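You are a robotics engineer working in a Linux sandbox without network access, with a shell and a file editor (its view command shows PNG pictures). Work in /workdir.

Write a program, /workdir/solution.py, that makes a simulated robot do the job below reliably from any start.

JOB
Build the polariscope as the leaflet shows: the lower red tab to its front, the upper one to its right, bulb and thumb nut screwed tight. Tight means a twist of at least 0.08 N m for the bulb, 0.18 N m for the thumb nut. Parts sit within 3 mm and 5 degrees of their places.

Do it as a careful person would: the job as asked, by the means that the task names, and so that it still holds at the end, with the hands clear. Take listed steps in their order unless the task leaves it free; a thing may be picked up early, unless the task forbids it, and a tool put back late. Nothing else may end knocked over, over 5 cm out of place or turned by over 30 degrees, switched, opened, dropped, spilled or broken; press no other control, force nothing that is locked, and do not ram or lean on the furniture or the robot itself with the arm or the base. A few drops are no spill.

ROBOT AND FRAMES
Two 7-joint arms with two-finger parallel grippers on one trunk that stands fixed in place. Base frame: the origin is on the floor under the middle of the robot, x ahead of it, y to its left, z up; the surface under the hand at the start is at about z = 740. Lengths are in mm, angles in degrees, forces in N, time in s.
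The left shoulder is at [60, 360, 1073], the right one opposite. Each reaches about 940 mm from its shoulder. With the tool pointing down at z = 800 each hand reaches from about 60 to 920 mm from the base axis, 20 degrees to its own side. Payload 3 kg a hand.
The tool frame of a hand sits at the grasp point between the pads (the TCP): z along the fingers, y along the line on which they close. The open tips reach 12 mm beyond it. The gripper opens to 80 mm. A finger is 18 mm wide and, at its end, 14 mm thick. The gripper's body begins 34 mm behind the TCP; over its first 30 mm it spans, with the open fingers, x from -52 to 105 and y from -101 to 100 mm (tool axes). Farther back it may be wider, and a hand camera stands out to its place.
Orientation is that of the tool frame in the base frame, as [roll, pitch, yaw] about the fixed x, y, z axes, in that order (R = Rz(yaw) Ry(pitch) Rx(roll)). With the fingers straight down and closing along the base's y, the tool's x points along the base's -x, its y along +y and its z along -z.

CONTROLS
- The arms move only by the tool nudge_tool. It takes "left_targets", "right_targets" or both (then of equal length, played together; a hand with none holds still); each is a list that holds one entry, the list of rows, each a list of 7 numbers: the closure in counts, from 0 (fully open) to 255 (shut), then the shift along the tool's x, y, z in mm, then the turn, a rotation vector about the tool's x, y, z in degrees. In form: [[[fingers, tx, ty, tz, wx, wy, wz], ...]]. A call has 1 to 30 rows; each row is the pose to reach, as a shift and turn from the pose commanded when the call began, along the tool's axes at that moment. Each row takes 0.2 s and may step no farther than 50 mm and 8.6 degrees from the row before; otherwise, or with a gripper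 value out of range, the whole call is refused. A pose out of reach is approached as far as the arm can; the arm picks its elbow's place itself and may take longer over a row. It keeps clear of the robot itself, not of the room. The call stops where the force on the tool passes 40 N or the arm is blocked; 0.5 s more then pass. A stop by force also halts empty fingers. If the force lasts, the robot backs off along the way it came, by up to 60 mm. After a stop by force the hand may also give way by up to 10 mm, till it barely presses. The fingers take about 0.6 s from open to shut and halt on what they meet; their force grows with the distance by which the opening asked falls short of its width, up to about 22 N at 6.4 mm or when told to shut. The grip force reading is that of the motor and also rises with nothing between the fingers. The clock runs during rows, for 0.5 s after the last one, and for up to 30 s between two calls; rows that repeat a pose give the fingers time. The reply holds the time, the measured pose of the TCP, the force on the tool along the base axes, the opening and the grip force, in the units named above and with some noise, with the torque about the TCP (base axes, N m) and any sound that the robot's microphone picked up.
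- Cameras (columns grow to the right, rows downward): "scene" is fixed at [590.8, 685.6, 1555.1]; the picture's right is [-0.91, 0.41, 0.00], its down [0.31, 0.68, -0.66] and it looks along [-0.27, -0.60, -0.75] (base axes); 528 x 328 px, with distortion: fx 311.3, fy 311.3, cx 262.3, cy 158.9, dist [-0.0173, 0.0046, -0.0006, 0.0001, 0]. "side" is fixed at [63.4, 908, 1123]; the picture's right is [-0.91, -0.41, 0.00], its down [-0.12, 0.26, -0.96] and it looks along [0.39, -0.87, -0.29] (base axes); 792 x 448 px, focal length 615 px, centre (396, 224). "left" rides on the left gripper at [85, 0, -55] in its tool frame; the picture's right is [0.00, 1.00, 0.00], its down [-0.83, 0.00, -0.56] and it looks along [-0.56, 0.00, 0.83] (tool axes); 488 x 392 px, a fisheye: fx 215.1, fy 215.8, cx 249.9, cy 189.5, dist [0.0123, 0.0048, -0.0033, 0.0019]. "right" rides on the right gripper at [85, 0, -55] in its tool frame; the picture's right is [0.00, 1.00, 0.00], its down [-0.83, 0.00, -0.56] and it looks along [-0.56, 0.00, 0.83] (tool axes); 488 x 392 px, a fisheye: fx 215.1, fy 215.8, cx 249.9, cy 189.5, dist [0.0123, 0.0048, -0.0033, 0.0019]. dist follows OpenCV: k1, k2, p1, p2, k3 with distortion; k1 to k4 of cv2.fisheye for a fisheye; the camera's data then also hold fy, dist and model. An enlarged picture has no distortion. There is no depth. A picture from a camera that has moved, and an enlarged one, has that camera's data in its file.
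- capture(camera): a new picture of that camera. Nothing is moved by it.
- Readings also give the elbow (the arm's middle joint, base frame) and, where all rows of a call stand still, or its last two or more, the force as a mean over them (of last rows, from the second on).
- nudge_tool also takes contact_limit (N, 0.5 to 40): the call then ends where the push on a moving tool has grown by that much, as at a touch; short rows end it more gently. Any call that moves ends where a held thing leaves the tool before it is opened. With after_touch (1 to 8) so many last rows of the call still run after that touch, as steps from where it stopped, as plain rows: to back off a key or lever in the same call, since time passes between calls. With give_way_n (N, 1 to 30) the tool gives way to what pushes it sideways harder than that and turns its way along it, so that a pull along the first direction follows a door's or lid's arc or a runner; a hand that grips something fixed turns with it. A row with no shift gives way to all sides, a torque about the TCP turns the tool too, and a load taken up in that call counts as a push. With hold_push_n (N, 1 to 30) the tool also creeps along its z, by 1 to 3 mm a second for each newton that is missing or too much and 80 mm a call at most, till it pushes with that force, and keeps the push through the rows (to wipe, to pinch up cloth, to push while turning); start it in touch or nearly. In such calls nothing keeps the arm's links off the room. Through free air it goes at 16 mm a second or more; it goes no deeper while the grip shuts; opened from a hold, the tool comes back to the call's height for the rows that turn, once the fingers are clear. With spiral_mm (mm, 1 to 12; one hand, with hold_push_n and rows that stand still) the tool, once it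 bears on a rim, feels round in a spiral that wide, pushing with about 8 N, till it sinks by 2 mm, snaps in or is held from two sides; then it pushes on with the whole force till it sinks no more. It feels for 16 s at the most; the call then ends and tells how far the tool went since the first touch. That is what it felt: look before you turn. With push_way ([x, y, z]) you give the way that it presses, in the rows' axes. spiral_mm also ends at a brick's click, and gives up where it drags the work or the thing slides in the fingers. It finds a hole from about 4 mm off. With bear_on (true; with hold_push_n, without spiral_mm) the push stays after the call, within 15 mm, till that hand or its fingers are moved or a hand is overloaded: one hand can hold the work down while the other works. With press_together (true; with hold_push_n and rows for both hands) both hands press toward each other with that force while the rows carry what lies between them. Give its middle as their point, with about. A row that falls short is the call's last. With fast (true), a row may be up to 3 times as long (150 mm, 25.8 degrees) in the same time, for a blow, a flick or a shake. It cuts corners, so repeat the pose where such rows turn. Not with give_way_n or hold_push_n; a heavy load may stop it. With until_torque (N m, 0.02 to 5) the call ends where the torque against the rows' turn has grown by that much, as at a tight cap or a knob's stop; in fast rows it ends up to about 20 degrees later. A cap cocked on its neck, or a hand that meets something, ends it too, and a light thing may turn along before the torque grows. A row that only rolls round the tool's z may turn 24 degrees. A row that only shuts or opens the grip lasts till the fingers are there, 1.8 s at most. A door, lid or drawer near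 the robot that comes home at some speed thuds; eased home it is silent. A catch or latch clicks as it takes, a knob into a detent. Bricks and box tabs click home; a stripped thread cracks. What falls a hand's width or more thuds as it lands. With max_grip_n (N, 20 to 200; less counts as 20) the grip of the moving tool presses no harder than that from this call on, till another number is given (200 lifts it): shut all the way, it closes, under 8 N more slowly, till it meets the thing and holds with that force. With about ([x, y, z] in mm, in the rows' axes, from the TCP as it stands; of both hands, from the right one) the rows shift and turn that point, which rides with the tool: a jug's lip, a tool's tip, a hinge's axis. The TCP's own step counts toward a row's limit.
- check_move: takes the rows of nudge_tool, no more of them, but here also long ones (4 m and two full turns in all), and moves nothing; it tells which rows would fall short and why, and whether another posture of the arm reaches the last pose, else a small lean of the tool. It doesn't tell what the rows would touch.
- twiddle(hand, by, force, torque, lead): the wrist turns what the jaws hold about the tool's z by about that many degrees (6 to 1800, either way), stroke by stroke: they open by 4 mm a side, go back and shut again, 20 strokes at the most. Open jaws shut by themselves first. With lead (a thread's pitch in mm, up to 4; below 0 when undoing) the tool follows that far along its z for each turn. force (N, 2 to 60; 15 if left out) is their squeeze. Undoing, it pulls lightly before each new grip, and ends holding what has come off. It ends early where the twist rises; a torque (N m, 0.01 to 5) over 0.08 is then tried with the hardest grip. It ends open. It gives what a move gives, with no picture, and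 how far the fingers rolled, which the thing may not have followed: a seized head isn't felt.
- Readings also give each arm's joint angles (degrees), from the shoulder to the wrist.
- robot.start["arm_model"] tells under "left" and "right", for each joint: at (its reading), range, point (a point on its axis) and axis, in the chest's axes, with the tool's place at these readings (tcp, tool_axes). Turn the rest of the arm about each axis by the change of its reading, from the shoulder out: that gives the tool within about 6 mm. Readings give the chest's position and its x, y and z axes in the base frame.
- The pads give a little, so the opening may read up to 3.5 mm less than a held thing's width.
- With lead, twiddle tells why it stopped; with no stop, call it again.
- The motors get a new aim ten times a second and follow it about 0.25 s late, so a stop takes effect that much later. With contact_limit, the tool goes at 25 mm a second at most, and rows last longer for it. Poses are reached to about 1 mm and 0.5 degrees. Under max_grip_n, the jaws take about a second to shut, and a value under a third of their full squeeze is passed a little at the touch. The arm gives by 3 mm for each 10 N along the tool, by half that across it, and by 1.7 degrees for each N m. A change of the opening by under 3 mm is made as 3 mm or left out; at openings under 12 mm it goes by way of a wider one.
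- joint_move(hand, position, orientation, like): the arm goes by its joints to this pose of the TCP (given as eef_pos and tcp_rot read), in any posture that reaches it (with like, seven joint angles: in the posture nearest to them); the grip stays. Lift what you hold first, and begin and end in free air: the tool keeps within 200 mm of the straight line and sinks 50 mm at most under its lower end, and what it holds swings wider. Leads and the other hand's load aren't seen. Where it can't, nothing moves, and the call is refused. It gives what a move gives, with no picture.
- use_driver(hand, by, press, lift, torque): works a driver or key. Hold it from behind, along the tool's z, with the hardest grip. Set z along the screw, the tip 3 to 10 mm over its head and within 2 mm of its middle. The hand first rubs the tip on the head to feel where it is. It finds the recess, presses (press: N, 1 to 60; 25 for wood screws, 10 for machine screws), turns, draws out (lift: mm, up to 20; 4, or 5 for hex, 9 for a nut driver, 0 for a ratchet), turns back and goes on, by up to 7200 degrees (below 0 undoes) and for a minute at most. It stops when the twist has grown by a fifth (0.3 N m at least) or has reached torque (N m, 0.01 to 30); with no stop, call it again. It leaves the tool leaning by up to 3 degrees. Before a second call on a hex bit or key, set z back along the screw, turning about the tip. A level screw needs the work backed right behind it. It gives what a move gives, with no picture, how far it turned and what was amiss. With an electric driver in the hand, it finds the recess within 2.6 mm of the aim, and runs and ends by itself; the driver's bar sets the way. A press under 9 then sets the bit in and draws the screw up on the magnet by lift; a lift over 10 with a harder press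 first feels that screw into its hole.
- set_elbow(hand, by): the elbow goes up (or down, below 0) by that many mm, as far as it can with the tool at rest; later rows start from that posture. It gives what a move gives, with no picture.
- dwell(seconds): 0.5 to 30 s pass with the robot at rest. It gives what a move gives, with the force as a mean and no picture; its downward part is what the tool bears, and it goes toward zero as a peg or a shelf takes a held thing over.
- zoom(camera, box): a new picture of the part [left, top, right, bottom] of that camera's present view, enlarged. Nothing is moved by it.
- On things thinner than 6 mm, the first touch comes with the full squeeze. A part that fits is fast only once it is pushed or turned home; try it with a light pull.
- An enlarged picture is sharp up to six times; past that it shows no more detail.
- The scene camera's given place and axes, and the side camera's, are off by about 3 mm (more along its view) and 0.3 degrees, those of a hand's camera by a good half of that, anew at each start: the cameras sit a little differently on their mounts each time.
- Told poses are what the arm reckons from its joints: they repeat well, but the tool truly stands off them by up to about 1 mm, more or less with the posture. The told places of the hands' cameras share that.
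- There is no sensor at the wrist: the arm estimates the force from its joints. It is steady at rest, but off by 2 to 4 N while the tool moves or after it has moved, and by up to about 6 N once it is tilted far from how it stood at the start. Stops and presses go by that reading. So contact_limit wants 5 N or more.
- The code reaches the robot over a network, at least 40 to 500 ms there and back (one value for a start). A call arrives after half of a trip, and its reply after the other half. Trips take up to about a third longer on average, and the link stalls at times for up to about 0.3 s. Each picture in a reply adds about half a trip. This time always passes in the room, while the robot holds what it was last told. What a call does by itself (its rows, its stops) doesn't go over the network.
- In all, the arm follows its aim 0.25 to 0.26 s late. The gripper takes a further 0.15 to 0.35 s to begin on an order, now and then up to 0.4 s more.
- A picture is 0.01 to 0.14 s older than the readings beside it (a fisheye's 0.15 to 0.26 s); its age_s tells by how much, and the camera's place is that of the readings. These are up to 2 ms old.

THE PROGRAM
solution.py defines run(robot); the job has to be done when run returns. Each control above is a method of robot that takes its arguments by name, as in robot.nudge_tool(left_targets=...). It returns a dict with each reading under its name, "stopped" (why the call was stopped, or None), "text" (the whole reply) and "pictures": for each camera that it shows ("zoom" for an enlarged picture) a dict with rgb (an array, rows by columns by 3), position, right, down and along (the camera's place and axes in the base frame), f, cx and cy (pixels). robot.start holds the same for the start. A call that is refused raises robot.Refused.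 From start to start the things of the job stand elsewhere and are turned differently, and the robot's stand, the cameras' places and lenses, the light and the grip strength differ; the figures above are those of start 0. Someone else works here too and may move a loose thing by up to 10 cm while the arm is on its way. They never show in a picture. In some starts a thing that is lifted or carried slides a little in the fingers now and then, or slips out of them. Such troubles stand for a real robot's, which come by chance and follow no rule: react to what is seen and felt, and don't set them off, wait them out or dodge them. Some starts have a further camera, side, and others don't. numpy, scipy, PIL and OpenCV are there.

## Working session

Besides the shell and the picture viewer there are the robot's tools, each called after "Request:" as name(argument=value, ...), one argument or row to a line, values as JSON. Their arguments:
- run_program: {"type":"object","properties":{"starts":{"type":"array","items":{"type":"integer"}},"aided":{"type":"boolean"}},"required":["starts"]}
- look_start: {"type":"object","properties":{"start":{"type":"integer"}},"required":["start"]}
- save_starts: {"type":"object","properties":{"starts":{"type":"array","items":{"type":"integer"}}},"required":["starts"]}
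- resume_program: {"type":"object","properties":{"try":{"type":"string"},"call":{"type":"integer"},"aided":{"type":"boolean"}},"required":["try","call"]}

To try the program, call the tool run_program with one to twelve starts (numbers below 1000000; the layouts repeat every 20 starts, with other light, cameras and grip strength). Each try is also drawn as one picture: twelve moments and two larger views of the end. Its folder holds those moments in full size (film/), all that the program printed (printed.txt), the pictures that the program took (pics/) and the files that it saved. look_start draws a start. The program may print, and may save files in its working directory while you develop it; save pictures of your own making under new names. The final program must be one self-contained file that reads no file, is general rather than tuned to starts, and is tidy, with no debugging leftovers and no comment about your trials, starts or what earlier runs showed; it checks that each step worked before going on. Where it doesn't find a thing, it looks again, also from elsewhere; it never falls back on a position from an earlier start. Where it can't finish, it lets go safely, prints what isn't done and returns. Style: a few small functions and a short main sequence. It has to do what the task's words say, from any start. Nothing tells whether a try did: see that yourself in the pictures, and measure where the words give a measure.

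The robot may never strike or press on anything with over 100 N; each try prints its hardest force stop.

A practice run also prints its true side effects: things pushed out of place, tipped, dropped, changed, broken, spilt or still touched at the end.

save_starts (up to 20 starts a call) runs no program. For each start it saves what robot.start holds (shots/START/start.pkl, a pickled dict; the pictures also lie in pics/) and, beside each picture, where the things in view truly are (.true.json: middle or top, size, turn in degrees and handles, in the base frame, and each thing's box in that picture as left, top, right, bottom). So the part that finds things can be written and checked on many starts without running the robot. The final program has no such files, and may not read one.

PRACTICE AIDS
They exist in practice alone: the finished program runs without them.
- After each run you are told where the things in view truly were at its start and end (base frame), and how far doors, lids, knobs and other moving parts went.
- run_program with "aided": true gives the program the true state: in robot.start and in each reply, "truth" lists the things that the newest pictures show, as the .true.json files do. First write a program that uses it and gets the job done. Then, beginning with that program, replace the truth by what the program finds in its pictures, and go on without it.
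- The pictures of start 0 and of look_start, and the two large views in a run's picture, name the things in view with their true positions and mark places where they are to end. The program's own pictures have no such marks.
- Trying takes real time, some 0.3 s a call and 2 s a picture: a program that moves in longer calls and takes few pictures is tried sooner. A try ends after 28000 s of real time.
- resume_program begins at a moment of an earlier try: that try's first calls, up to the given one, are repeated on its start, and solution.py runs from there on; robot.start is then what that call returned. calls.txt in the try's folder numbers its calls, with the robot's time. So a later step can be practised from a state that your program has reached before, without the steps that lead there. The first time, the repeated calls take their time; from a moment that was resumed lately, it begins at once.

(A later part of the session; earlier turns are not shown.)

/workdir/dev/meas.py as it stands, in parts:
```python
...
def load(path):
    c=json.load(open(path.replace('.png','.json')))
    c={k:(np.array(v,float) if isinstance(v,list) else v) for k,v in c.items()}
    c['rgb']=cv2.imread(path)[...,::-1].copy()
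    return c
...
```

```bash
cd /workdir; sed -n 1,330p src/f_job.py
```

```text
# ---------------------------------------------------------------- the parts

TILTS = (0, -15, 15, 30)


class Grip:
    """A tool pose in a thing's own frame, the thing's width there and the opening to come with."""

    def __init__(self, shape, pose):
        x, y, z = apply(np.linalg.inv(pose), shape.skin).T
        between_pads = (np.abs(x) < 9) & (np.abs(y) < 36) & (np.abs(z - 2.5) < 7.5)
        self.pose, self.width = pose, 2 * np.abs(y[between_pads]).max()
        self.gap, self.failures = min(round(self.width) + 15, 80), 0


def grips(shape, height, tilts=TILTS, headings=range(0, 360, 15), at=(0, 0), lie=np.eye(4)):
    """Grips on a shape that lies as `lie` says, with the finger tips clear of what it rests on."""
    lowest = {tilt: 1.5 + 12 * np.cos(np.radians(tilt)) + 9 * np.sin(np.radians(abs(tilt))) for tilt in tilts}
    return [Grip(shape, between(lie, tool((*at, max(height, lowest[tilt])), heading, tilt)))
            for tilt in tilts for heading in headings]


def lying_grips(shape, spots, tilts=TILTS, headings=(0, 180)):
    """Grips on a lying shape at these distances from its foot."""
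    lie = LYING[shape].lie
    return [grip for z in spots for grip in grips(shape, lie[2, 3] + 4, tilts, headings, (lie[0, 3] + z, 0), lie)]


class Part(Thing):
    """`seat` is its place in the frame of `parent` and `yaw` its turn against the base. It dips into that
    place by `entry`. A threaded part then goes on by `thread` = (depth, lead, torque to tighten it with)."""

    def __init__(self, name, shape, holds, parent, seat, entry=5.5, yaw=0, thread=None):
        super().__init__(name, shape)
        self.grips, self.parent, self.seat, self.entry, self.yaw, self.thread = holds, parent, seat, entry, yaw, thread
        self.home, self.strokes = parent.home + seat, []

    def place(self, base, turn=0):
        """Where it comes to rest when put in, turned about its axis by `turn`."""
        foot = apply(self.parent.pose, self.seat) + UP * (self.thread[0] if self.thread else 0)
        return upright(foot, bearing(base.pose[:3, 0]) + self.yaw + turn)

    def is_lying(self):
        return abs(self.pose[2, 2]) < 0.7 and self.shape in LYING

    def any_grips(self):
        """All grips on it, also those with which it can't be put in."""
        return BY_SIDE[self.shape] if self.is_lying() else self.grips + ARM_BY_RING * (self.shape is ARM)


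def leaflet_steps(base):
    """The parts in the order in which the leaflet adds them."""
    by_wall = grips(STAGE, 15)
    beside_tab = [grip for grip in by_wall if abs(grip.pose[0, 1]) < 0.72]
    bulb = Part('bulb', BULB, grips(BULB, 40, (0, -10, 10, -20, 20)), base, (*LAMP_AXIS, 35), 4.6,
                thread=(8.4, 2.82, 0.17))
    housing = Part('lamp housing', HOUSING, grips(HOUSING, 44), base, (*LAMP_AXIS, 34))
    diffuser = Part('diffuser', DIFFUSER, by_wall, housing, (0, 0, 56))
    lower = Part('lower filter', FILTER, beside_tab, diffuser, (0, 0, 12), yaw=180)
    stage = Part('stage', STAGE, by_wall, lower, (0, 0, 12))
    rod = Part('rod', ROD, grips(ROD, 44, (-20, 20, -30, 30)) + grips(ROD, 62), base, (*ROD_HOLDER, 34), 16)
    column = Part('column', COLUMN, grips(COLUMN, 157, headings=range(0, 360, 90)), base, (*COLUMN_SOCKET, 34), 36)
    arm = Part('filter arm', ARM, grips(ARM, 16, headings=(0, 180)) + grips(ARM, 25.5, [0], (90, 270)),
               column, (0, 0, 142), 32)
    nut = Part('thumb nut', NUT, grips(NUT, 15), arm, (0, 0, 26), 1.0, thread=(5.5, 1.0, 0.21))
    upper = Part('upper filter', FILTER, beside_tab, arm, (-70, 0, 12), yaw=-90)
    magnifier = Part('magnifier', MAGNIFIER, by_wall, upper, (0, 0, 12))
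    return [bulb, housing, diffuser, lower, stage, rod, column, arm, nut, upper, magnifier]


BY_FOOT = {BULB: lying_grips(BULB, [8], (0, -15), [0]), ROD: lying_grips(ROD, [10], (0, -15), [0]),
           HOUSING: lying_grips(HOUSING, [10], (0, -15), [0]),
           COLUMN: lying_grips(COLUMN, (60, 80, 100), (0, -15), [0])}
BY_HEAD = {shape: Grip(shape, tool((0, 0, z), 180))
           for shape, z in ((BULB, 40), (HOUSING, 44), (ROD, 62), (COLUMN, 157))}
BY_SIDE = {BULB: (lying_grips(BULB, [8]) + lying_grips(BULB, [26], headings=(90, 270))
                  + lying_grips(BULB, [35], headings=[end + turn for end in (0, 180) for turn in range(-30, 31, 15)])),
           HOUSING: lying_grips(HOUSING, [28]) + grips(HOUSING, 55, TILTS, (90, 270), (2.7, 0), LYING[HOUSING].lie),
           ROD: lying_grips(ROD, (10, 23, 36)),
           COLUMN: lying_grips(COLUMN, (40, 60, 80, 100, 120))}
ARM_BY_RING = grips(ARM, 13.5, TILTS, (0, 20, 40, 140, 160, 180, 200, 220, 320, 340), (-70, 0))
ACROSS_RACK = [grip for y in (-85, -30, -15, 0, 15, 30, 85) for grip in grips(RACK, 17, TILTS, (90, 270), (0, y))]


# ---------------------------------------------------------------- taking and putting

def choose(room, hands, holds, start, ends=()):
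    """The best hand and grip to take a thing from `start` and to bring it to one of `ends`:
    the cost, the hand, the grip and the index of the end."""
    options = []
    for hand in hands:
        for grip in holds:
            taking = room.cost(hand.side, start @ grip.pose, grip.gap)
            if taking < np.inf:
                costs = [room.cost(hand.side, end @ grip.pose, grip.gap) for end in ends] or [0]
                options.append((taking + min(costs) + 2 * grip.failures, hand, grip, int(np.argmin(costs))))
    return min(options, key=first, default=(np.inf, None, None, None))


def sight(bench, hand, thing, pose, spread, gap=None):
    """Looks at a thing from over a tool pose, and notes where it is."""
    points = apply(thing.pose, thing.shape.skin)
    bench.travel(hand, bench.vantage(hand, thing, points[::20], pose), gap)
    view, was = bench.view(hand, thing, points, 10), thing.pose
    fits = [(*fit([view], thing.shape, was, spread), 0)]
    if thing.is_astray():
        over = was @ thing.shape.flip
        fits += [(*fit([view], thing.shape, over, spread), 0.03 * (was[2, 2] - over[2, 2]))]
        fits += [(*fit_freely([view], thing.shape, guess), 0.12 - 0.03 * guess[2, 2]) for guess in (was, over)]
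    found, support, _ = max(fits, key=lambda option: option[1] - option[2])
    if support < 0.5:
        thing.misses.append(was)
        raise Lost(f'the {thing.name} is not where it was')
    thing.pose = found
    if found[:3, 2] @ was[:3, 2] < 0:
        raise Trouble('it lies the other way round')


def sight_held(bench, hand):
    """Notes how the held part sits in the fingers: as it was gripped, slid down or turned. Tells whether it shows."""
    shape, held = hand.part.shape, hand.pose @ hand.hold
    view = bench.view(hand, hand.part, apply(held, shape.skin[::20]) - 5 * UP, 12)
    snug = (1, 0.3, 1, 0.3, 1, 2 if shape is FILTER else 0.3)
    guesses = [(0, snug, 0), (0, (3, 0.5, 4, 1, 6, 3), 0.05), (0, (1, 0.5, 1, 6, 6, 3), 0.05)]
    guesses += [(slid, np.add(snug, (0, 0, 2, 0, 0, 0)), 0.03) for slid in (-6, 6, 12, 18)]
    fits = [(*fit([view], shape, raised(held, -slid), spread, hand.pose), doubt) for slid, spread, doubt in guesses]
    found, support, _ = max(fits, key=lambda option: option[1] - option[2])
    if support > 0.45:
        hand.hold = between(hand.pose, found)
    return support > 0.45


def reach(hand, pose, grip):
    """Goes the last way to a grip on a thing at `pose`, ready to stop at a touch."""
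    goal = pose @ grip.pose
    if hand.feel(goal) and np.linalg.norm(hand.pose[:3, 3] - goal[:3, 3]) > 1.5:
        grip.failures += 1
        raise Lost('the fingers met something on their way')


def close_on(hand, thing, grip):
    opening = hand.set_gap(0)
    if not grip.width - 9 < opening < grip.width + 2:
        hand.set_gap(grip.gap)
        raise Lost(f'the fingers shut to {opening} mm on the {thing.name}')
    hand.part, hand.hold = thing, np.linalg.inv(grip.pose)


def take(bench, thing, holds, ends=()):
    """Looks at a thing and grips it. Gives the hand, and which of the poses `ends` suits that grip."""
    room = Room(bench.others(thing))
    cost, hand, grip, _ = choose(room, bench.hands, holds, thing.pose, ends)
    if cost < np.inf:
        yaw = 8 if thing.shape.period or thing.pose[2, 2] < 0.7 else 0
        sight(bench, bench.use(hand), thing, thing.pose @ grip.pose, (3, 3, 0.7, 0.2, 0.2, yaw), grip.gap)
        cost, hand, grip, end = choose(room, [hand], holds, thing.pose, ends)
    if cost == np.inf:
        raise Trouble(f'no hand has room to take the {thing.name}')
    bench.travel(hand, raised(thing.pose @ grip.pose, 35), grip.gap)
    reach(hand, thing.pose, grip)
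    close_on(hand, thing, grip)
    return hand, end


def lift(hand):
    hand.move(raised(hand.pose, 25), 6, settle=0)


def let_go(hand):
    hand.part.pose, hand.part = hand.pose @ hand.hold, None
    hand.set_gap(hand.reading('opening') + 15)


def draw_level(hand, goal):
    """Brings a part that has swung down in the fingers back to level, with its free end bearing on the table."""
    overhang = 2 * (apply(goal @ hand.hold, hand.part.shape.skin.mean(0)) - goal[:3, 3]) * (1, 1, 0)
    hand.move(frame(overhang + 3 * UP) @ hand.pose)
    hand.bear_down(np.outer(np.linspace(-0.2, 1.2, 30).clip(0, 1), -overhang))
    hand.feel(raised(goal, -3), step=2)


def lower(bench, hand, place, entry):
    """Puts the held thing down at a place, feeling for its way in. Tells whether it got there."""
    goal, sag = place @ np.linalg.inv(hand.hold), 0 if entry else hand.sag()
    bench.travel(hand, raised(goal, entry + sag + 18), sag=sag)
    if not hand.feel(raised(goal, entry + 3), step=4):
        hand.feel(raised(goal, -3), step=2)
    elif not entry:
        draw_level(hand, goal)
    for more in ({}, {'spiral_mm': 3}, {}):
        if entry and hand.pose[2, 3] > goal[2, 3] + 1.5 and sight_held(bench, hand):
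            goal = place @ np.linalg.inv(hand.hold)
        if entry and 1.5 < hand.pose[2, 3] - goal[2, 3] < entry + 3:
            hand.bear_down(np.zeros((6, 3)), **more)
    return hand.pose[2, 3] < goal[2, 3] + 1.5


def put_down(bench, hand, place, entry=0):
    """Lets the held part go at a place, or over it where it touches too soon."""
    part, there = hand.part, lower(bench, hand, place, entry)
    let_go(hand)
    if not there:
        part.trail = [part.pose]
        raise Lost(f'the {part.name} has come down in an unknown way')


def easiest(room, hand, places, extra=lambda place: 0):
    """The one of these places at which the hand can best put down what it holds."""
    gap, grip = min(round(hand.reading('opening')) + 15, 80), np.linalg.inv(hand.hold)
    options = [(room.cost(hand.side, place @ grip, gap) + np.linalg.norm((place @ grip - hand.pose)[:2, 3]) / 250,
                place) for place in places]
    options = [option for option in sorted(options, key=first) if option[0] < np.inf]
    if not options:
        raise Trouble(f'there is no room to put the {hand.part.name} down')
    return min(options[::len(options) // 100 + 1], key=lambda option: option[0] + extra(option[1]))[1]


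def put_away(bench, hand):
    """Stands the held part in its hole in the rack, or else puts it on the table, the way up that it is."""
    shape, room, upward = hand.part.shape, Room(bench.others()), -hand.hold[2, 2]
    places, entry = bench.free_places(room, shape, upward), 0
    if shape in RACK_HOLES and upward > 0.7:
        in_hole = [bench.rack.pose @ upright((0, RACK_HOLES[shape][0], 6), turn) for turn in range(0, 360, 30)]
        with suppress(Trouble):
            places, entry = [easiest(room, hand, in_hole)], 15
    put_down(bench, hand, easiest(room, hand, places), entry)


# ---------------------------------------------------------------- parts that are hard to take

def rack_grips(bench, shift, gone=()):
    """The grips on the rack with which the hand stays clear while it draws the rack by `shift`."""
    room = Room(bench.others(bench.rack, *bench.in_rack(), *gone))
    poses = [frame(t * shift) @ bench.rack.pose for t in (0.5, 1)]
    return [grip for grip in ACROSS_RACK
            if all(room.clearance(apply(pose @ grip.pose, hand_cloud(grip.gap))) for pose in poses)]


def slide_rack(bench, shift):
    """Draws the rack over the table with what stands in it."""
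    if shift.any():
        load = bench.in_rack()
        hand, _ = take(bench, bench.rack, rack_grips(bench, shift))
        bench.drawn = bench.drawn + shift
        hand.move(frame(shift) @ hand.pose, 6)
        let_go(hand)
        for thing in load:
            thing.pose = frame(shift) @ thing.pose


def shifted(things, *shifts):
    return [Thing(thing.name, thing.shape, frame(shift) @ thing.pose) for thing in things for shift in shifts]


def clearing(bench, part):
    """What best makes room to take a part: a shift of the rack, and loose parts to be set aside before it."""
    def cost(plan):
        shift, gone = plan
        room = Room(bench.others(part, *load, *gone) + shifted(load, shift))
        total = choose(room, bench.hands, part.any_grips(), part.pose)[0]
        total += np.linalg.norm(shift) / 100 + 2.5 * len(gone)
        if shift.any() and total < np.inf:
            room = Room(bench.others(bench.rack, *gone))
            total += choose(room, bench.hands, rack_grips(bench, shift, gone), bench.rack.pose)[0]
        return total

    def in_the_way(shift):
        track = Room(shifted([bench.rack], 0 * shift, shift / 2, shift))
        return [thing for thing in loose if track.clearance(apply(raised(thing.pose, 1), thing.shape.skin)) < 4]

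    load, plans = [bench.rack] + bench.in_rack(), [(np.zeros(3), [])]
    if part in load or cost(plans[0]) < 5:
        return plans[0]
    loose = [thing for thing in bench.others(part, *load) if not thing.fixed and isinstance(thing, Part)]
    plans += [(np.zeros(3), [thing]) for thing in loose if np.linalg.norm((thing.pose - part.pose)[:2, 3]) < 150]
    if np.linalg.norm((bench.rack.pose - part.pose)[:2, 3]) < 220:
        firm, body = Room(bench.others(*load, *loose)), apply(raised(bench.rack.pose, 1), RACK.skin[::3])
        for way in circle(1, 0, count=16):
            free = list(takewhile(lambda shift: firm.clearance(body + shift) >= 4, np.outer(range(20, 141, 10), way)))
            plans += [(shift, in_the_way(shift)) for shift in free[::-4]]
    return min(plans, key=cost)


def set_aside(bench, part, keep_free, holds=(), ends=()):
    """Moves a part to a free place, where it is easy to take by one of `holds` and to bring to one of `ends`."""
    room = Room(bench.others(part) + keep_free)
    places = bench.free_places(room, part.shape, part.pose[2, 2])
    hand, _ = take(bench, part, part.any_grips())
    place = easiest(room, hand, places, lambda place: choose(room, bench.hands, holds, place, ends)[0] if holds else 0)
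    lift(hand)
    put_down(bench, hand, place)


def make_room(bench, part, holds, ends=()):
    """Where a part is hard to take by one of `holds`, gets it out and lays it down anew."""
    cost = choose(Room(bench.others(part)), bench.hands, holds, part.pose, ends)[0]
    if part in bench.in_rack() or cost < (8 if ends else 4):
        return
    shift, gone = clearing(bench, part)
    track = shifted([bench.rack] + bench.in_rack(), -bench.drawn, shift / 2, shift)
    for thing in gone:
        set_aside(bench, thing, track + shifted([part], *circle(60, 0, count=6)))
    slide_rack(bench, shift)
    set_aside(bench, part, track, holds, ends)
    slide_rack(bench, -bench.drawn)


def take_over(giver, taker, grip):
    """Looks how the thing sits in the giver's fingers, and grips it there."""
    thing, held = giver.part, giver.pose @ giver.hold
    view = taker.look(apply(held, thing.shape.skin[::20]), 16, giver.bodies(giver.pose)[:1] + taker.bodies(taker.pose))
    fits = [(*fit([view], thing.shape, held, spread, giver.pose), doubt)
            for spread, doubt in (((1.5, 1, 1.5, 1, 3, 1), 0), ((3, 1, 3, 1, 14, 1), 0.05))]
    found, support, _ = max(fits, key=lambda option: option[1] - option[2])
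    if support < 0.45:
        raise Trouble('it has swung round in the fingers')
    giver.hold = between(giver.pose, found)
    taker.move(found @ grip.pose @ frame((0, 0, -28)))
    reach(taker, found, grip)
    close_on(taker, thing, grip)
    giver.part = None


def pass_over(bench, giver, grip):
    """Passes the held thing to the other hand, in the air over the bench. Gives that hand."""
    taker = next(hand for hand in bench.hands if hand is not giver)
    if (giver.hold @ grip.pose)[2, 2] < -0.7:
        meeting = tool((450, 0, 1080), 90 * SIGN[taker.side], 90)
```

```bash
cd /workdir; sed -n 331,620p src/f_job.py
```

```text
    else:
        meeting = frame((500, 0, 1020), (0, 30, 0)) @ tool((0, 0, 0), -90 * SIGN[taker.side], -45)
    offer = meeting @ np.linalg.inv(giver.hold @ grip.pose)
    bench.travel(giver, plumb(offer))
    bench.travel(giver, offer)
    bench.travel(taker, meeting @ frame((0, 0, -110)), grip.gap)
    taker.move(meeting @ frame((15, 0, -45)))
    try:
        take_over(giver, taker, grip)
    except Trouble:
        taker.move(meeting @ frame((0, 0, -110)), 15)
        raise
    giver.set_gap(giver.reading('opening') + 15)
    giver.move(giver.pose @ frame((30, 0, -90)), 15)
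    return bench.use(taker)


def stand_up(bench, part):
    """Takes a lying part by its foot and passes it to the other hand, which holds it by its head."""
    make_room(bench, part, BY_FOOT[part.shape])
    hand, _ = take(bench, part, BY_FOOT[part.shape])
    lift(hand)
    return pass_over(bench, hand, BY_HEAD[part.shape])


def turn_over(bench, part):
    """Takes a part that is upside down. The other hand takes it over, crosswise, and puts it down upright."""
    shape, square = part.shape, [grip for grip in part.grips if tilt_of(grip.pose) < 1]
    holds = [grip for grip in grips(shape, shape.flip[2, 3] - 3, lie=shape.flip)
             if grip.width < 60 and any(abs(grip.pose[:3, 1] @ other.pose[:3, 1]) < 0.1 for other in square)]
    hand, _ = take(bench, part, holds)
    lift(hand)
    across = -SIGN[hand.side] * np.linalg.inv(hand.hold)[:3, 0]
    put_away(bench, pass_over(bench, hand, max(square, key=lambda grip: grip.pose[:3, 1] @ across)))


def topple(bench, part):
    """Pushes a part that stands on its edge over onto its foot, with shut fingers. It then has to be found anew."""
    points, room = apply(part.pose, part.shape.skin), Room(bench.others(part))
    top, way = points[points[:, 2] > points[:, 2].max() - 1].mean(0), -unit(part.pose[:3, 2] * (1, 1, 0))
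    sweeps = [(hand, [tool(top + k * way, bearing(way) + turn, tilt) for k in (-34, 14)])
              for hand in bench.hands for turn in range(0, 360, 90) for tilt in TILTS]
    cost, hand, (start, end) = min([(sum(room.cost(hand.side, pose, 0) for pose in sweep), hand, sweep)
                                    for hand, sweep in sweeps], key=first)
    part.misses.append(part.pose)
    if cost < np.inf:
        bench.use(hand).set_gap(0)
        bench.travel(hand, raised(start, 25))
        if not hand.feel(start):
            hand.feel(end)
    raise Lost('it stood on its edge')


# ---------------------------------------------------------------- the leaflet's steps

def sight_seat(bench, hand, part, turn):
    """Takes the held part to where the camera sees its seat, and notes where that is. Tells whether it shows."""
    parent = part.parent
    parent.level()
    mouth = apply(raised(part.place(bench.base), part.entry), circle(max(hand.reading('opening') / 2, 16), 0))
    bench.travel(hand, bench.vantage(hand, parent, mouth, part.place(bench.base, turn) @ np.linalg.inv(hand.hold)))
    spread = (1.5, 1.5, 0.4, 0.2, 0.2, 0 if not parent.shape.period else 0.3 if parent is bench.base else 1.5)
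    found, support = fit([bench.view(hand, parent, mouth, 14)], parent.shape, parent.pose, spread, frame(mouth.mean(0)))
    if support > 0.45:
        parent.pose = found
    return support > 0.45


def centre(bench, hand):
    """Shifts and turns the held ring on its seat to the middle of its place, and lets go."""
    part, held = hand.part, hand.pose @ hand.hold
    aside = np.clip((apply(bench.base.pose, part.home) - held[:3, 3]) * (1, 1, 0), -2.5, 2.5)
    turn = turn_of(between(held, part.place(bench.base)))[2] if part.shape.period else 0
    hand.move(frame(aside + 0.3 * UP) @ held @ upright(yaw=turn) @ np.linalg.inv(hand.hold))
    let_go(hand)


def put_in(bench, hand, turn):
    """Brings the held part into its place. Where it has to be lifted for another try, the ring under it
    may cling to it, and then goes back with it."""
    part, parent = hand.part, hand.part.parent
    for again in range(4):
        if not sight_seat(bench, hand, part, turn) and not again:
            if parent.shape in RINGS:
                parent.fixed, parent.misses = False, [parent.pose]
            raise Lost(f'the {parent.name} is not where it was')
        if not sight_held(bench, hand):
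            raise Trouble('it does not show in the fingers')
        if lower(bench, hand, part.place(bench.base, turn), part.entry):
            part.strokes, part.misses, part.trail = [], [], []
            return centre(bench, hand) if part.shape in RINGS else let_go(hand)
        hand.move(raised(hand.pose, part.entry + 10), 5)
    raise Trouble('it does not go in')


def free_roll(room, hand, pose, gap):
    """How far the tool can roll clockwise from a pose, well clear of everything."""
    blocked = (roll for roll in range(0, 166, 15) if room.cost(hand.side, pose @ upright(yaw=roll), gap) > 4)
    return next(blocked, 180) - 15


def screw(bench, part):
    """Runs a part down its thread and tightens it, stroke by stroke within the room that the hand has.
    The torque reading wanders, so one stop proves little: the part counts as tight when two fresh
    strokes in a row stop early at the thread's end, or six before it."""
    depth, lead, torque = part.thread
    room, start, strokes, end = Room(bench.others(part)), part.place(bench.base), part.strokes, depth / lead * 360
    sweep, hand, grip = max([(free_roll(room, hand, start @ grip.pose, grip.gap), hand, grip)
                             for hand in bench.hands for grip in part.grips if tilt_of(grip.pose) < 1],
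                            key=lambda option: option[0] + 70 * (option[1] is bench.working))
    if sweep < 45:
        raise Trouble('no hand has room to turn it')

    def now():
        return raised(start, -min(lead * sum(strokes) / 360, depth))

    bench.travel(bench.use(hand), raised(start @ grip.pose, 25), grip.gap)
    reach(hand, now(), grip)
    while sum(strokes) + sweep < end - 60:
        strokes.append(sweep)
        if hand.spin(sweep, lead):
            raise Trouble('it does not turn')
    while sum(strokes) < end + 1000:
        hand.move(now() @ grip.pose, settle=0)
        close_on(hand, part, grip)
        strokes.append(hand.tighten(sweep, lead, torque))
        let_go(hand)
        if max(strokes[-2 if sum(strokes) > end + 5 else -6:]) < 30:
            return
    raise Trouble('it does not get tight')


def misfit(bench, part):
    """Looks at a part in its place. Gives how far it is off its seat and off its place over the base,
    how much too high it is, and how far it leans and is turned."""
    hand, period, radius = bench.working, part.shape.period, part.shape.solids[0].half[0]
    over = tool(apply(part.pose, (0, 0, part.grips[0].pose[2, 3])), heading_of(hand.pose))
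    sight(bench, hand, part, over, (1.5, 1.5, 1.5, 2, 2, 3 * bool(period)))
    error = between(raised(part.place(bench.base), -part.thread[0] if part.thread else 0), part.pose)
    aside = between(bench.base.pose, part.pose)[:2, 3] - part.home[:2]
    lean = angle(error[:3, 2], UP)
    yaw = abs((bearing(error[:3, 0]) + period / 2) % period - period / 2) if period else 0
    return np.linalg.norm(error[:2, 3]), np.linalg.norm(aside), error[2, 3] + radius * np.radians(lean), lean, yaw


def press_home(bench, part):
    """Presses with shut fingers on the high side of a ring that sits askew."""
    hand, spot = bench.working, apply(part.pose, part.shape.flip[:3, 3]) - 24 * unit(part.pose[:3, 2] * (1, 1, 0))
    hand.set_gap(0)
    bench.travel(hand, tool(spot + 24 * UP, heading_of(hand.pose)))
    hand.feel(raised(hand.pose, -20), 8, 1.5)


def set_right(bench, part):
    centre(bench, take(bench, part, part.grips)[0])


def check(bench, part):
    """Makes sure that a part sits in its place. A ring that nearly does is pressed home or set right."""
    for mendable in (part.shape in RINGS, part.shape in RINGS, False):
        off, aside, high, lean, yaw = misfit(bench, part)
        if mendable and off < 4 and high > 1.8:
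            press_home(bench, part)
        elif mendable and off < 4 and (aside > 2.2 or yaw > 2.5):
            set_right(bench, part)
        else:
            break
    if min(off, aside) > 2.8 or high > 2.4 or lean > 4.5 or yaw > 4:
        raise Trouble(f'it sits {off:.1f} mm off and {high:.1f} mm high, '
                      f'leaning by {lean:.1f} and turned by {yaw:.1f} degrees')
    part.fixed = part.parent.fixed = True
    part.level()


def check_tab(bench, part):
    """Looks whether a filter has kept its turn under the ring on it, and turns it back if not."""
    for _ in range(3):
        sight(bench, bench.working, part, tool(apply(part.pose, (0, 0, 14)), 0), (1.5, 1.5, 0.5, 0.2, 0.2, 5))
        part.level()
        if abs(turn_of(between(part.pose, part.place(bench.base)))[2]) < 3:
            return
        set_right(bench, part)
    raise Trouble(f'the tab of the {part.name} does not stay in its place')


def fetch(bench, part):
    """Picks a part up. Gives the hand that holds it and the turn about its axis with which to put it in."""
    places = [part.place(bench.base, turn) for turn in range(0, 360, part.shape.period or 15)]
    if abs(part.pose[2, 2]) < 0.5 and part.shape in ON_EDGE:
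        topple(bench, part)
    if part.pose[2, 2] < 0 and not part.is_lying():
        turn_over(bench, part)
    if part.is_lying():
        hand = stand_up(bench, part)
        place = easiest(Room(bench.others()), hand, places)
    else:
        make_room(bench, part, part.grips, places)
        hand, best = take(bench, part, part.grips, places)
        place = places[best]
        lift(hand)
    return hand, turn_of(between(places[0], place))[2]


def install(bench, part):
    if part.parent.shape in RINGS and not part.parent.fixed:
        install(bench, part.parent)
    if part.pose is None:
        raise Lost('it is not in sight')
    if not part.fixed:
        if not part.thread or np.linalg.norm((part.pose - part.place(bench.base))[:3, 3]) > 15:
            put_in(bench, *fetch(bench, part))
        if part.thread:
            screw(bench, part)
        check(bench, part)
    if part.parent.shape is FILTER:
        check_tab(bench, part.parent)
    slide_rack(bench, -bench.drawn)


def free_hands(bench):
    for hand in bench.hands:
        if hand.part is bench.rack or hand.part and hand.part.fixed:
            let_go(hand)
        elif hand.part:
            put_away(bench, bench.use(hand))


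def persist(bench, step, *parts):
    """Tries a step several times, looking anew for what is lost. Tells whether it is done."""
    lost = False
    for _ in range(9):
        try:
            free_hands(bench)
            if lost:
                bench.survey()
            step(bench, *parts)
            return True
        except (Trouble, bench.robot.Refused) as trouble:
            print(f'{parts[0].name if parts else step.__name__}: {trouble}')
            lost = isinstance(trouble, Lost)
    return False


def prepare(bench):
    """Sets the cameras right and finds the things on the bench."""
    for hand in bench.hands:
        bench.park(hand)
        if not hand.calibrate():
            hand.move(frame((80, 0, 0)) @ hand.pose)
            hand.calibrate()
    for _ in range(3):
        if any(thing.pose is None for thing in bench.things):
            bench.survey()
    for thing in (bench.base, bench.leaflet, bench.rack):
        if thing.pose is None:
            raise Lost(f'the {thing.name} is not in sight')
    bench.leaflet.fixed = True
    hand = bench.use(bench.hands[int(bench.base.pose[1, 3] < 0)])
    sight(bench, hand, bench.base, tool(apply(bench.base.pose, (20, 0, 60)), 0), (2, 2, 1, 0.1, 0.1, 2))


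def finish(bench):
    slide_rack(bench, -bench.drawn)
    for hand in bench.hands:
        bench.park(hand)


def run(robot):
    bench = Bench(robot)
    parts = leaflet_steps(bench.base)
    bench.things += parts
    done = list(takewhile(lambda part: persist(bench, install, part), parts)) if persist(bench, prepare) else []
    persist(bench, finish)
    if len(done) < len(parts):
        print('Not done:', ', '.join(part.name for part in parts if part not in done or not part.fixed))
```

```bash
cd /workdir; cat dev/tail.py; echo ------; tail -n 45 solution.py; ls runs | tail -5; cat runs/055*/printed.txt | tail -30
```

```text
import pickle, time, traceback
_LOG, _R = [], {}
_NAMES = {id(v): k for k, v in list(globals().items()) if isinstance(v, Shape)}
def _note(kind, **kw):
    _LOG.append(dict(kind=kind, t=_R.get('t'), n=_R.get('n'), **kw))
class _Robot:
    def __init__(self, robot):
        self._r, self.start, self.Refused = robot, robot.start, robot.Refused
        _R.update(n=0, t=0)
    def __getattr__(self, name):
        f = getattr(self._r, name)
        def call(**kw):
            r = f(**kw); _R['n'] += 1; _R['t'] = r.get('time', _R['t'])
            if r.get('truth'): _R['truth'] = r['truth']
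            _note('call', name=name, args={k: v for k, v in kw.items()}, reply={k: v for k, v in r.items() if k not in ('pictures', 'truth')})
            return r
        return call
_fit = fit
def fit(views, shape, pose, spread, pivot=None):
    out = _fit(views, shape, pose, spread, pivot)
    if not _R.get('survey'):
        v = views[0]
        _note('fit', shape=_NAMES.get(id(shape), 'pads'), before=pose, after=out[0], support=out[1], spread=spread, pivot=pivot,
              jpg=cv2.imencode('.png', v.rgb)[1], camera=v.camera, f=v.focal, c=v.centre, truth=_R.get('truth'),
              blockers=[(_NAMES.get(id(s), None) or 2 * (s.solids[0].at[1] - 7), p) for s, p in v.blockers])
    return out
_survey = Bench.survey
def _sv(self, *a, **k):
    _R['survey'] = True
    try: return _survey(self, *a, **k)
    finally:
        _R['survey'] = False; _note('survey', poses={t.name: t.pose for t in self.things})
Bench.survey = _sv
def _trace(name):
    f = globals()[name]
    def g(*a, **k):
        _note('enter', name=name, what=[x.name if isinstance(x, Thing) else x.side for x in a if isinstance(x, (Thing, Hand))])
        try: return f(*a, **k)
        except Trouble as e:
            _note('trouble', name=name, text=str(e)); raise
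    globals()[name] = g
for _n in 'topple set_right set_aside turn_over press_home put_away install take close_on let_go lower slide_rack pass_over sight_seat screw check'.split():
    if _n in globals(): _trace(_n)
_run = run
def run(robot):
    try: _run(_Robot(robot))
    except Exception: print(traceback.format_exc()[-900:])
    finally: pickle.dump(_LOG, open('log.pkl', 'wb'))
_install = install
def install(bench, part):
    if _DROP.get(part.name): _arm_drop(bench, part)
    return _install(bench, part)
def _arm_drop(bench, part):
    for hand in bench.hands:
        def drop(poses, settle=2, hand=hand):
            if hand.part is not part or not _DROP.get(part.name) or len(poses) < 6: return Hand.follow(hand, poses, settle)
            k = max(2, int(_DROP.pop(part.name) * min(len(poses), 22))); rows = poses[:k + 3]; g = min(hand.reading('opening') + 20, 80)
            part.trail = list(np.linspace(part.pose, rows[-1] @ hand.hold, 4)); hand.part = part.pose = None
            hand.send([between(hand.pose, q) for q in rows], [0] * (k - 2) + [g] * (len(rows) - k + 2)); hand.gap = g
            raise Lost('DROPPED')
        hand.follow = drop
_DROP = {}
_RANDOM_DROPS = 0
_run2 = run
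def run(robot):
    if _RANDOM_DROPS:
        rng = np.random.default_rng(int(robot.start['pictures']['left']['rgb'][::37, ::41].sum()))
        names = ['bulb', 'lamp housing', 'diffuser', 'lower filter', 'stage', 'rod', 'column', 'filter arm', 'thumb nut', 'upper filter', 'magnifier']
        _DROP.update({str(n): round(rng.uniform(0.15, 0.9), 2) for n in rng.choice(names, _RANDOM_DROPS, replace=False)}); print(_DROP)
    _run2(robot)
_SLID = 0
_lower = lower
def lower(bench, hand, place, entry):
    if entry and _SLID:
        d = np.random.default_rng(_R['n']).uniform(2.5, _SLID); n = _R['n']
        hand.hold = between(hand.pose, raised(hand.pose @ hand.hold, d))
        ok = _lower(bench, hand, place, entry); print('%s %.1f %s %d calls;' % (hand.part.name, d, ok, _R['n'] - n), end=' ')
        return ok
    return _lower(bench, hand, place, entry)
------
            raise Lost('DROPPED')
        hand.follow = drop
_DROP = {}
_RANDOM_DROPS = 0
_run2 = run
def run(robot):
    if _RANDOM_DROPS:
        rng = np.random.default_rng(int(robot.start['pictures']['left']['rgb'][::37, ::41].sum()))
        names = ['bulb', 'lamp housing', 'diffuser', 'lower filter', 'stage', 'rod', 'column', 'filter arm', 'thumb nut', 'upper filter', 'magnifier']
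        _DROP.update({str(n): round(rng.uniform(0.15, 0.9), 2) for n in rng.choice(names, _RANDOM_DROPS, replace=False)}); print(_DROP)
    _run2(robot)
_SLID = 0
_lower = lower
def lower(bench, hand, place, entry):
    if entry and _SLID:
        d = np.random.default_rng(_R['n']).uniform(2.5, _SLID); n = _R['n']
        hand.hold = between(hand.pose, raised(hand.pose @ hand.hold, d))
        ok = _lower(bench, hand, place, entry); print('%s %.1f %s %d calls;' % (hand.part.name, d, ok, _R['n'] - n), end=' ')
        return ok
    return _lower(bench, hand, place, entry)
def _run(robot):
    bench = Bench(robot); left, right = bench.hands; parts = leaflet_steps(bench.base)
    print(persist(bench, finish), right.reading('joint angles'))
    worst = [0]
    for h in bench.hands:
        def send(*a, h=h, **k):
            r = Hand.send(h, *a, **k); worst[0] = max(worst[0], abs(h.reading('elbow')[1])); return r
        h.send = send
    giver, taker = right, left
    shape, square = NUT, [g for g in parts[8].grips if tilt_of(g.pose) < 1]
    for tilt in (-15, 15, 30):
        h = grips(shape, shape.flip[2, 3] - 3, [tilt], [0], lie=shape.flip)[0]
        grip = max(square, key=lambda g: g.pose[:3, 1] @ (-SIGN[giver.side] * h.pose[:3, 0]))
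        offer = tool((450, 0, 1080), 90 * SIGN[taker.side], 90) @ np.linalg.inv(np.linalg.inv(h.pose) @ grip.pose); out = []
        for how in (0, 1, 2)[tilt > 0:]:
            bench.travel(giver, tool((420, -100, 860), 45 if tilt in (0, 15) else -20, tilt), 40, least=1000); worst[0] = 0
            try:
                if how: bench.travel(giver, plumb(offer))
                if how < 2: bench.travel(giver, offer)
                else:
                    for leg in np.array_split(straight(giver.pose, offer, 40), 2): giver.follow(list(leg)); giver.raise_elbow()
                out.append(int(worst[0])); out.append(np.round(giver.reading('joint angles')).astype(int)[[2, 4, 5, 6]].tolist())
            except Trouble as e: out.append(str(e))
            worst[0] = 0; persist(bench, finish); out.append('p%d' % worst[0])
        print(tilt, 'tw %d' % Posture(giver.side, offer).twist, out)
051_start123
052_start123
053_start123
054_start123
055_start123
True [-12.6, -22.1, 7.8, 143.6, 1.0, 78.2, -6.1]
finish: the right arm did not get there (out of reach)
finish: the right arm did not get there (out of reach)
finish: the right arm did not get there (out of reach)
finish: the right arm did not get there (out of reach)
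finish: the right arm did not get there (out of reach)
finish: the right arm did not get there (out of reach)
finish: the right arm did not get there (out of reach)
finish: the right arm did not get there (out of reach)
finish: the right arm did not get there (out of reach)
Traceback (most recent call last):
  File "solution.py", line 1629, in run
    try: _run(_Robot(robot))
         ~~~~^^^^^^^^^^^^^^^
  File "solution.py", line 1678, in _run
    bench.travel(giver, tool((420, -100, 860), 45 if tilt in (0, 15) else -20, tilt), 40, least=1000); worst[0] = 0
    ~~~~~~~~~~~~^^^^^^^^^^^^^^^^^^^^^^^^^^^^^^^^^^^^^^^^^^^^^^^^^^^^^^^^^^^^^^^^^^^^^^^^^^^^^^^^^^^^^
  File "solution.py", line 860, in travel
    hand.move(across[0], 35, settle=0)
    ~~~~~~~~~^^^^^^^^^^^^^^^^^^^^^^^^^
  File "solution.py", line 646, in move
    self.follow(straight(self.pose, pose, step), settle)
    ~~~~~~~~~~~^^^^^^^^^^^^^^^^^^^^^^^^^^^^^^^^^^^^^^^^^
  File "solution.py", line 643, in follow
    raise Trouble(f'the {self.side} arm did not get there ({stopped or "out of reach"})')
<run_path>.Trouble: the right arm did not get there (out of reach)
```

```bash
cd /workdir; cat src/a_geom.py; diff -r /tmp/src_042 src | head -250
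```

```text
"""Builds the polariscope from its loose parts, by the two hand cameras and by touch.

Lengths are in mm and angles in degrees. A pose is a 4 x 4 matrix in the robot's base frame;
a part's own frame has its origin under the middle of its foot.
"""
from contextlib import suppress
from functools import lru_cache
from itertools import takewhile
from operator import itemgetter

import cv2
import numpy as np
from scipy.ndimage import binary_closing, binary_opening, label
from scipy.spatial import Delaunay
from scipy.spatial.transform import Rotation

TABLE = 740.0
UP = np.array([0.0, 0.0, 1.0])
first = itemgetter(0)


class Trouble(Exception):
    """A step did not work; the text says what was seen or felt."""


class Lost(Trouble):
    """A thing is no longer where it was thought to be."""


# ---------------------------------------------------------------- geometry

def frame(pos=(0, 0, 0), turn=(0, 0, 0)):
    pose = np.eye(4)
    pose[:3, :3] = Rotation.from_rotvec(np.radians(turn)).as_matrix()
    pose[:3, 3] = pos
    return pose


def upright(pos=(0, 0, 0), yaw=0.0):
    return frame(pos, (0, 0, yaw))


def tool(pos, heading, tilt=0.0):
    """Fingers down, camera looking along `heading`; a positive tilt lifts the camera."""
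    return upright(pos, heading) @ frame(turn=(0, 180 + tilt, 0))


def raised(pose, by):
    return frame((0, 0, by)) @ pose


def apply(pose, points):
    return np.asarray(points, float) @ pose[:3, :3].T + pose[:3, 3]


def between(a, b):
    """Pose b as seen from pose a."""
    return np.linalg.inv(a) @ b


def turn_of(pose):
    return np.degrees(Rotation.from_matrix(pose[:3, :3]).as_rotvec())


def bearing(v):
    return np.degrees(np.arctan2(v[1], v[0]))


def angle(a, b):
    return np.degrees(np.arccos(np.clip(unit(a) @ unit(b), -1, 1)))


def heading_of(pose):
    return bearing(np.cross(pose[:3, 1], UP))


def tilt_of(pose):
    return angle(pose[:3, 2], -UP)


def plumb(pose):
    """The nearest pose with the fingers straight down."""
    return pose @ frame(turn=tilt_of(pose) * unit(np.cross(pose[2, :3], UP)))


def wrap(degrees):
    return (degrees + 180) % 360 - 180


def unit(v):
    return v / (np.linalg.norm(v, axis=-1, keepdims=True) + 1e-12)
diff -r /tmp/src_042/a_geom.py src/a_geom.py
80a81,85
> def plumb(pose):
>     """The nearest pose with the fingers straight down."""
>     return pose @ frame(turn=tilt_of(pose) * unit(np.cross(pose[2, :3], UP)))
> 
> 
diff -r /tmp/src_042/b_shapes.py src/b_shapes.py
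200a201
> RINGS = (HOUSING, DIFFUSER, FILTER, STAGE, MAGNIFIER)
diff -r /tmp/src_042/d_hand.py src/d_hand.py
152a153,157
>     def winding(self):
>         """How far the joints of the shoulder have wandered from their plain posture, in degrees."""
>         turn, _, twist = np.abs(self.reading('joint angles')[:3])
>         return max(twist, turn - 20)
> 
154c159,161
<         """In free air: brings the joints back to their plain posture when they have wandered from it."""
---
>         """Brings the joints back to their plain posture. The hand goes up into free air for that, and comes back."""
>         start = self.pose
>         self.move(raised(start, max(1020 - apply(start, self.cloud())[:, 2].min(), 0)), 35)
156,162c163,168
<         if self.elbow_aside() > 90 or abs(like[2]) > 50:
<             like[0] = -SIGN[self.side] * bearing(posture.links[1] - SHOULDER[self.side])
<             like[2], like[4], like[6] = 0, 0, posture.roll
<             with suppress(self.robot.Refused):
<                 self.reply = self.robot.joint_move(hand=self.side, position=list(self.reading('eef_pos')),
<                                                    orientation=list(self.reading('tcp_rot')),
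<                                                    like=[float(q) for q in like])
---
>         like[0] = -SIGN[self.side] * bearing(posture.links[1] - SHOULDER[self.side])
>         like[2], like[4], like[6] = 0, 0, posture.roll
>         with suppress(self.robot.Refused):
>             self.reply = self.robot.joint_move(hand=self.side, position=list(self.reading('eef_pos')),
>                                                orientation=list(self.reading('tcp_rot')), like=[float(q) for q in like])
>         self.move(start, 35, settle=3)
diff -r /tmp/src_042/e_bench.py src/e_bench.py
134,135c134,139
<         hand.follow([pose for start, end in zip(corners, corners[1:]) for pose in straight(start, end, 40)], settle=3)
<         hand.raise_elbow()
---
>         path = [pose for start, end in zip(corners, corners[1:]) for pose in straight(start, end, 40)]
>         for leg in np.array_split(path, len(path) // 13 + 1):
>             hand.follow(list(leg), settle=3)
>             hand.raise_elbow()
>             if hand.winding() > 100:
>                 hand.unwind()
155,156c159,165
<     def park(self, hand, gap=None):
<         goal = tool((400, SIGN[hand.side] * 450, 1040), 0, 20)
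---
>     def outward(self, hand, y):
>         """So far to a hand's own side, but well short of the table's edge, where a wall may stand."""
>         edge = 520 if self.top is None else (SIGN[hand.side] * self.top.points[:, 1]).max()
>         return SIGN[hand.side] * min(y, max(edge - 130, 380))
> 
>     def park(self, hand):
>         goal = tool((400, self.outward(hand, 450), 1040), 0, 20)
158,159c167,169
<             self.travel(hand, goal, gap)
<         hand.unwind()
---
>             self.travel(hand, goal)
>         if hand.winding() > 50 or hand.elbow_aside() > 90:
>             hand.unwind()
178c188
<                 self.travel(hand, tool((x, SIGN[hand.side] * y, 1060), 0, 20), 80, least=1040)
---
>                 self.travel(hand, tool((x, self.outward(hand, y), 1060), 0, 20), 80, least=1040)
diff -r /tmp/src_042/f_job.py src/f_job.py
52,54d51
<     def is_ring(self):
<         return self.shape in (HOUSING, DIFFUSER, FILTER, STAGE, MAGNIFIER)
< 
123a121,134
> def sight_held(bench, hand):
>     """Notes how the held part sits in the fingers: as it was gripped, slid down or turned. Tells whether it shows."""
>     shape, held = hand.part.shape, hand.pose @ hand.hold
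>     view = bench.view(hand, hand.part, apply(held, shape.skin[::20]) - 5 * UP, 12)
>     snug = (1, 0.3, 1, 0.3, 1, 2 if shape is FILTER else 0.3)
>     guesses = [(0, snug, 0), (0, (3, 0.5, 4, 1, 6, 3), 0.05), (0, (1, 0.5, 1, 6, 6, 3), 0.05)]
>     guesses += [(slid, np.add(snug, (0, 0, 2, 0, 0, 0)), 0.03) for slid in (-6, 6, 12, 18)]
>     fits = [(*fit([view], shape, raised(held, -slid), spread, hand.pose), doubt) for slid, spread, doubt in guesses]
>     found, support, _ = max(fits, key=lambda option: option[1] - option[2])
>     if support > 0.45:
>         hand.hold = between(hand.pose, found)
>     return support > 0.45
> 
> 
181a193,194
>         if entry and hand.pose[2, 3] > goal[2, 3] + 1.5 and sight_held(bench, hand):
>             goal = place @ np.linalg.inv(hand.hold)
320c333,335
<     bench.travel(giver, meeting @ np.linalg.inv(giver.hold @ grip.pose))
---
>     offer = meeting @ np.linalg.inv(giver.hold @ grip.pose)
>     bench.travel(giver, plumb(offer))
>     bench.travel(giver, offer)
372c387
<     """Takes the held part to where the camera sees its seat, and notes where that is."""
---
>     """Takes the held part to where the camera sees its seat, and notes where that is. Tells whether it shows."""
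379,395c394,396
<     if support < 0.45:
<         raise Lost(f'the {parent.name} is not where it was')
<     parent.pose = found
< 
< 
< def sight_held(bench, hand):
<     """Notes how the held part sits in the fingers: as it was gripped, slid down or turned."""
<     shape, held = hand.part.shape, hand.pose @ hand.hold
<     view = bench.view(hand, hand.part, apply(held, shape.skin[::20]) - 5 * UP, 12)
<     snug = (1, 0.3, 1, 0.3, 1, 2 if shape is FILTER else 0.3)
<     guesses = [(0, snug, 0), (0, (3, 0.5, 4, 1, 6, 3), 0.05), (0, (1, 0.5, 1, 6, 6, 3), 0.05)]
<     guesses += [(slid, np.add(snug, (0, 0, 2, 0, 0, 0)), 0.03) for slid in (-6, 6, 12, 18)]
<     fits = [(*fit([view], shape, raised(held, -slid), spread, hand.pose), doubt) for slid, spread, doubt in guesses]
<     found, support, _ = max(fits, key=lambda option: option[1] - option[2])
<     if support < 0.45:
<         raise Trouble('it does not show in the fingers')
<     hand.hold = between(hand.pose, found)
---
>     if support > 0.45:
>         parent.pose = found
>     return support > 0.45
408,411c409,418
<     part = hand.part
<     for _ in range(4):
<         sight_seat(bench, hand, part, turn)
<         sight_held(bench, hand)
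---
>     """Brings the held part into its place. Where it has to be lifted for another try, the ring under it
>     may cling to it, and then goes back with it."""
>     part, parent = hand.part, hand.part.parent
>     for again in range(4):
>         if not sight_seat(bench, hand, part, turn) and not again:
>             if parent.shape in RINGS:
>                 parent.fixed, parent.misses = False, [parent.pose]
>             raise Lost(f'the {parent.name} is not where it was')
>         if not sight_held(bench, hand):
>             raise Trouble('it does not show in the fingers')
414c421
<             return centre(bench, hand) if part.is_ring() else let_go(hand)
---
>             return centre(bench, hand) if part.shape in RINGS else let_go(hand)
483c490
<     for mendable in (part.is_ring(), part.is_ring(), False):
---
>     for mendable in (part.shape in RINGS, part.shape in RINGS, False):
527a535,536
>     if part.parent.shape in RINGS and not part.parent.fixed:
>         install(bench, part.parent)
596c605
<         print('Not done:', ', '.join(part.name for part in parts[len(done):]))
---
>         print('Not done:', ', '.join(part.name for part in parts if part not in done or not part.fixed))
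```

```bash
cd /workdir; cat > /tmp/l55.py <<'EOF'
import pickle, numpy as np, sys
L = pickle.load(open('runs/055_start123/log.pkl','rb'))
for e in L:
    if e['kind']=='call' and e['n']<26:
        r=e['reply']; a=e['args']
        rows = len((a.get('right_targets') or a.get('left_targets') or [[]])[0])
        print(e['n'], e['name'], 'R' if 'right_targets' in a or a.get('hand')=='right' else 'L', rows, np.round(r['right_eef_pos']).astype(int), np.round(r['right_tcp_rot']).astype(int), np.round(r['right_joint angles']).astype(int), np.round(r['right_elbow']).astype(int), r['stopped'])
for e in L:
    if e['kind']=='call' and e['n'] in (12,13,14): print(e['n'], e['reply']['text'][:500].replace('\n',' | '))
EOF
python3 /tmp/l55.py
```

```text
1 nudge_tool L 10 [ 447 -445  994] [-180    0 -180] [-15 -20   3 153   1  48 -14] [  30 -347 1398] None
2 nudge_tool L 9 [ 447 -445  994] [-180    0 -180] [-15 -20   3 153   1  48 -14] [  30 -347 1398] None
3 nudge_tool R 8 [ 400 -390 1040] [-180  -20  180] [-13 -22   8 144   1  78  -6] [  21 -340 1397] None
4 nudge_tool R 13 [ 411 -216 1000] [177   1 168] [ -1 -27  24 156  17  48  21] [ -18 -325 1388] None
5 set_elbow R 0 [ 411 -216 1000] [177   1 168] [ 13 -26   9 156   8  47  28] [  -4 -363 1393] None
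6 nudge_tool R 13 [ 419 -100  860] [180  15 160] [ -1   7  34 150 -48  22  98] [ 168 -315 1378] None
7 nudge_tool R 14 [427 -78 916] [160  34 164] [125  25 -84 163 -15 -22  74] [  46 -197 1356] None
8 set_elbow R 0 [428 -78 916] [160  34 164] [116  15 -66 162  24 -22  39] [  77 -224 1369] None
9 nudge_tool R 13 [429 -72 932] [151  38 162] [118  20 -76 164   0 -32  60] [  69 -210 1363] None
10 nudge_tool R 11 [ 423 -132  952] [161  29 169] [ 165   15 -142  165  -48  -12   80] [  57 -307 1395] None
11 nudge_tool R 16 [ 423 -137  954] [161  28 162] [ 165   16 -144  162  -65   -8  102] [  53 -308 1395] None
12 nudge_tool R 12 [ 423 -139  952] [161  28 162] [ 163   16 -142  162  -65   -8  102] [  53 -305 1395] None
13 nudge_tool R 16 [ 423 -140  952] [161  28 162] [ 163   16 -142  162  -65   -9  102] [  53 -305 1395] None
14 nudge_tool R 16 [ 424 -141  951] [161  28 162] [ 163   16 -143  162  -65   -8  102] [  53 -306 1395] None
15 nudge_tool R 16 [ 424 -143  951] [161  28 162] [ 163   16 -143  163  -65   -8  102] [  53 -306 1395] None
16 nudge_tool R 16 [ 424 -144  950] [161  28 162] [ 161   16 -141  163  -65   -9  102] [  53 -303 1395] None
17 nudge_tool R 16 [ 424 -146  951] [162  28 163] [ 163   16 -144  163  -65   -8  101] [  54 -307 1395] None
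18 nudge_tool R 16 [ 423 -147  950] [162  28 163] [ 163   16 -144  163  -65   -8  101] [  53 -307 1395] None
19 nudge_tool R 2 [ 423 -147  950] [162  28 163] [ 163   16 -144  163  -65   -8  101] [  53 -307 1395] None
12 time: 29.4 | left_eef_pos: [399.6, 389.8, 1039.4] | left_tcp_rot: [179.9, -20.1, -179.8] | left_wrist_force: [-0.3, -0.1, -1.6] | left_ft_torque: [0.05, 0.15, 0.19] | left_opening: 80.2 | left_grip_force: 0.0 | left_joint angles: [8.4, -22.2, -11.9, 143.6, -5.3, 78.3, 0.3] | left_elbow: [18.0, 383.0, 1395.9] | right_eef_pos: [423.2, -138.9, 952.3] | right_tcp_rot: [160.6, 27.9, 162.0] | right_wrist_force: [0.9, -2.2, 0.5] | right_ft_torque: [0.12, -0.08, 0.1] | right_opening: 39.9 | right_grip_force: 0.0 | right_joint angles
13 time: 30.5 | left_eef_pos: [399.6, 389.9, 1039.3] | left_tcp_rot: [179.9, -20.1, -179.8] | left_wrist_force: [-0.3, -0.1, -1.6] | left_ft_torque: [0.04, 0.14, 0.21] | left_opening: 80.2 | left_grip_force: 0.0 | left_joint angles: [8.4, -22.2, -11.9, 143.6, -5.3, 78.3, 0.3] | left_elbow: [18.0, 383.0, 1395.9] | right_eef_pos: [423.2, -140.2, 952.3] | right_tcp_rot: [160.6, 27.9, 162.0] | right_wrist_force: [1.2, -1.7, -0.4] | right_ft_torque: [0.09, 0.0, 0.15] | right_opening: 39.9 | right_grip_force: 0.1 | right_joint angles
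14 time: 31.6 | left_eef_pos: [399.7, 390.1, 1039.2] | left_tcp_rot: [179.9, -20.1, -179.8] | left_wrist_force: [0.1, 0.7, -0.8] | left_ft_torque: [-0.05, 0.13, 0.28] | left_opening: 80.2 | left_grip_force: 0.0 | left_joint angles: [8.4, -22.2, -11.9, 143.6, -5.3, 78.3, 0.3] | left_elbow: [18.0, 383.0, 1395.9] | right_eef_pos: [424.0, -141.3, 951.2] | right_tcp_rot: [161.2, 28.0, 162.3] | right_wrist_force: [1.5, -0.2, -0.7] | right_ft_torque: [-0.21, 0.0, 0.01] | right_opening: 39.9 | right_grip_force: 0.2 | right_joint angles
```

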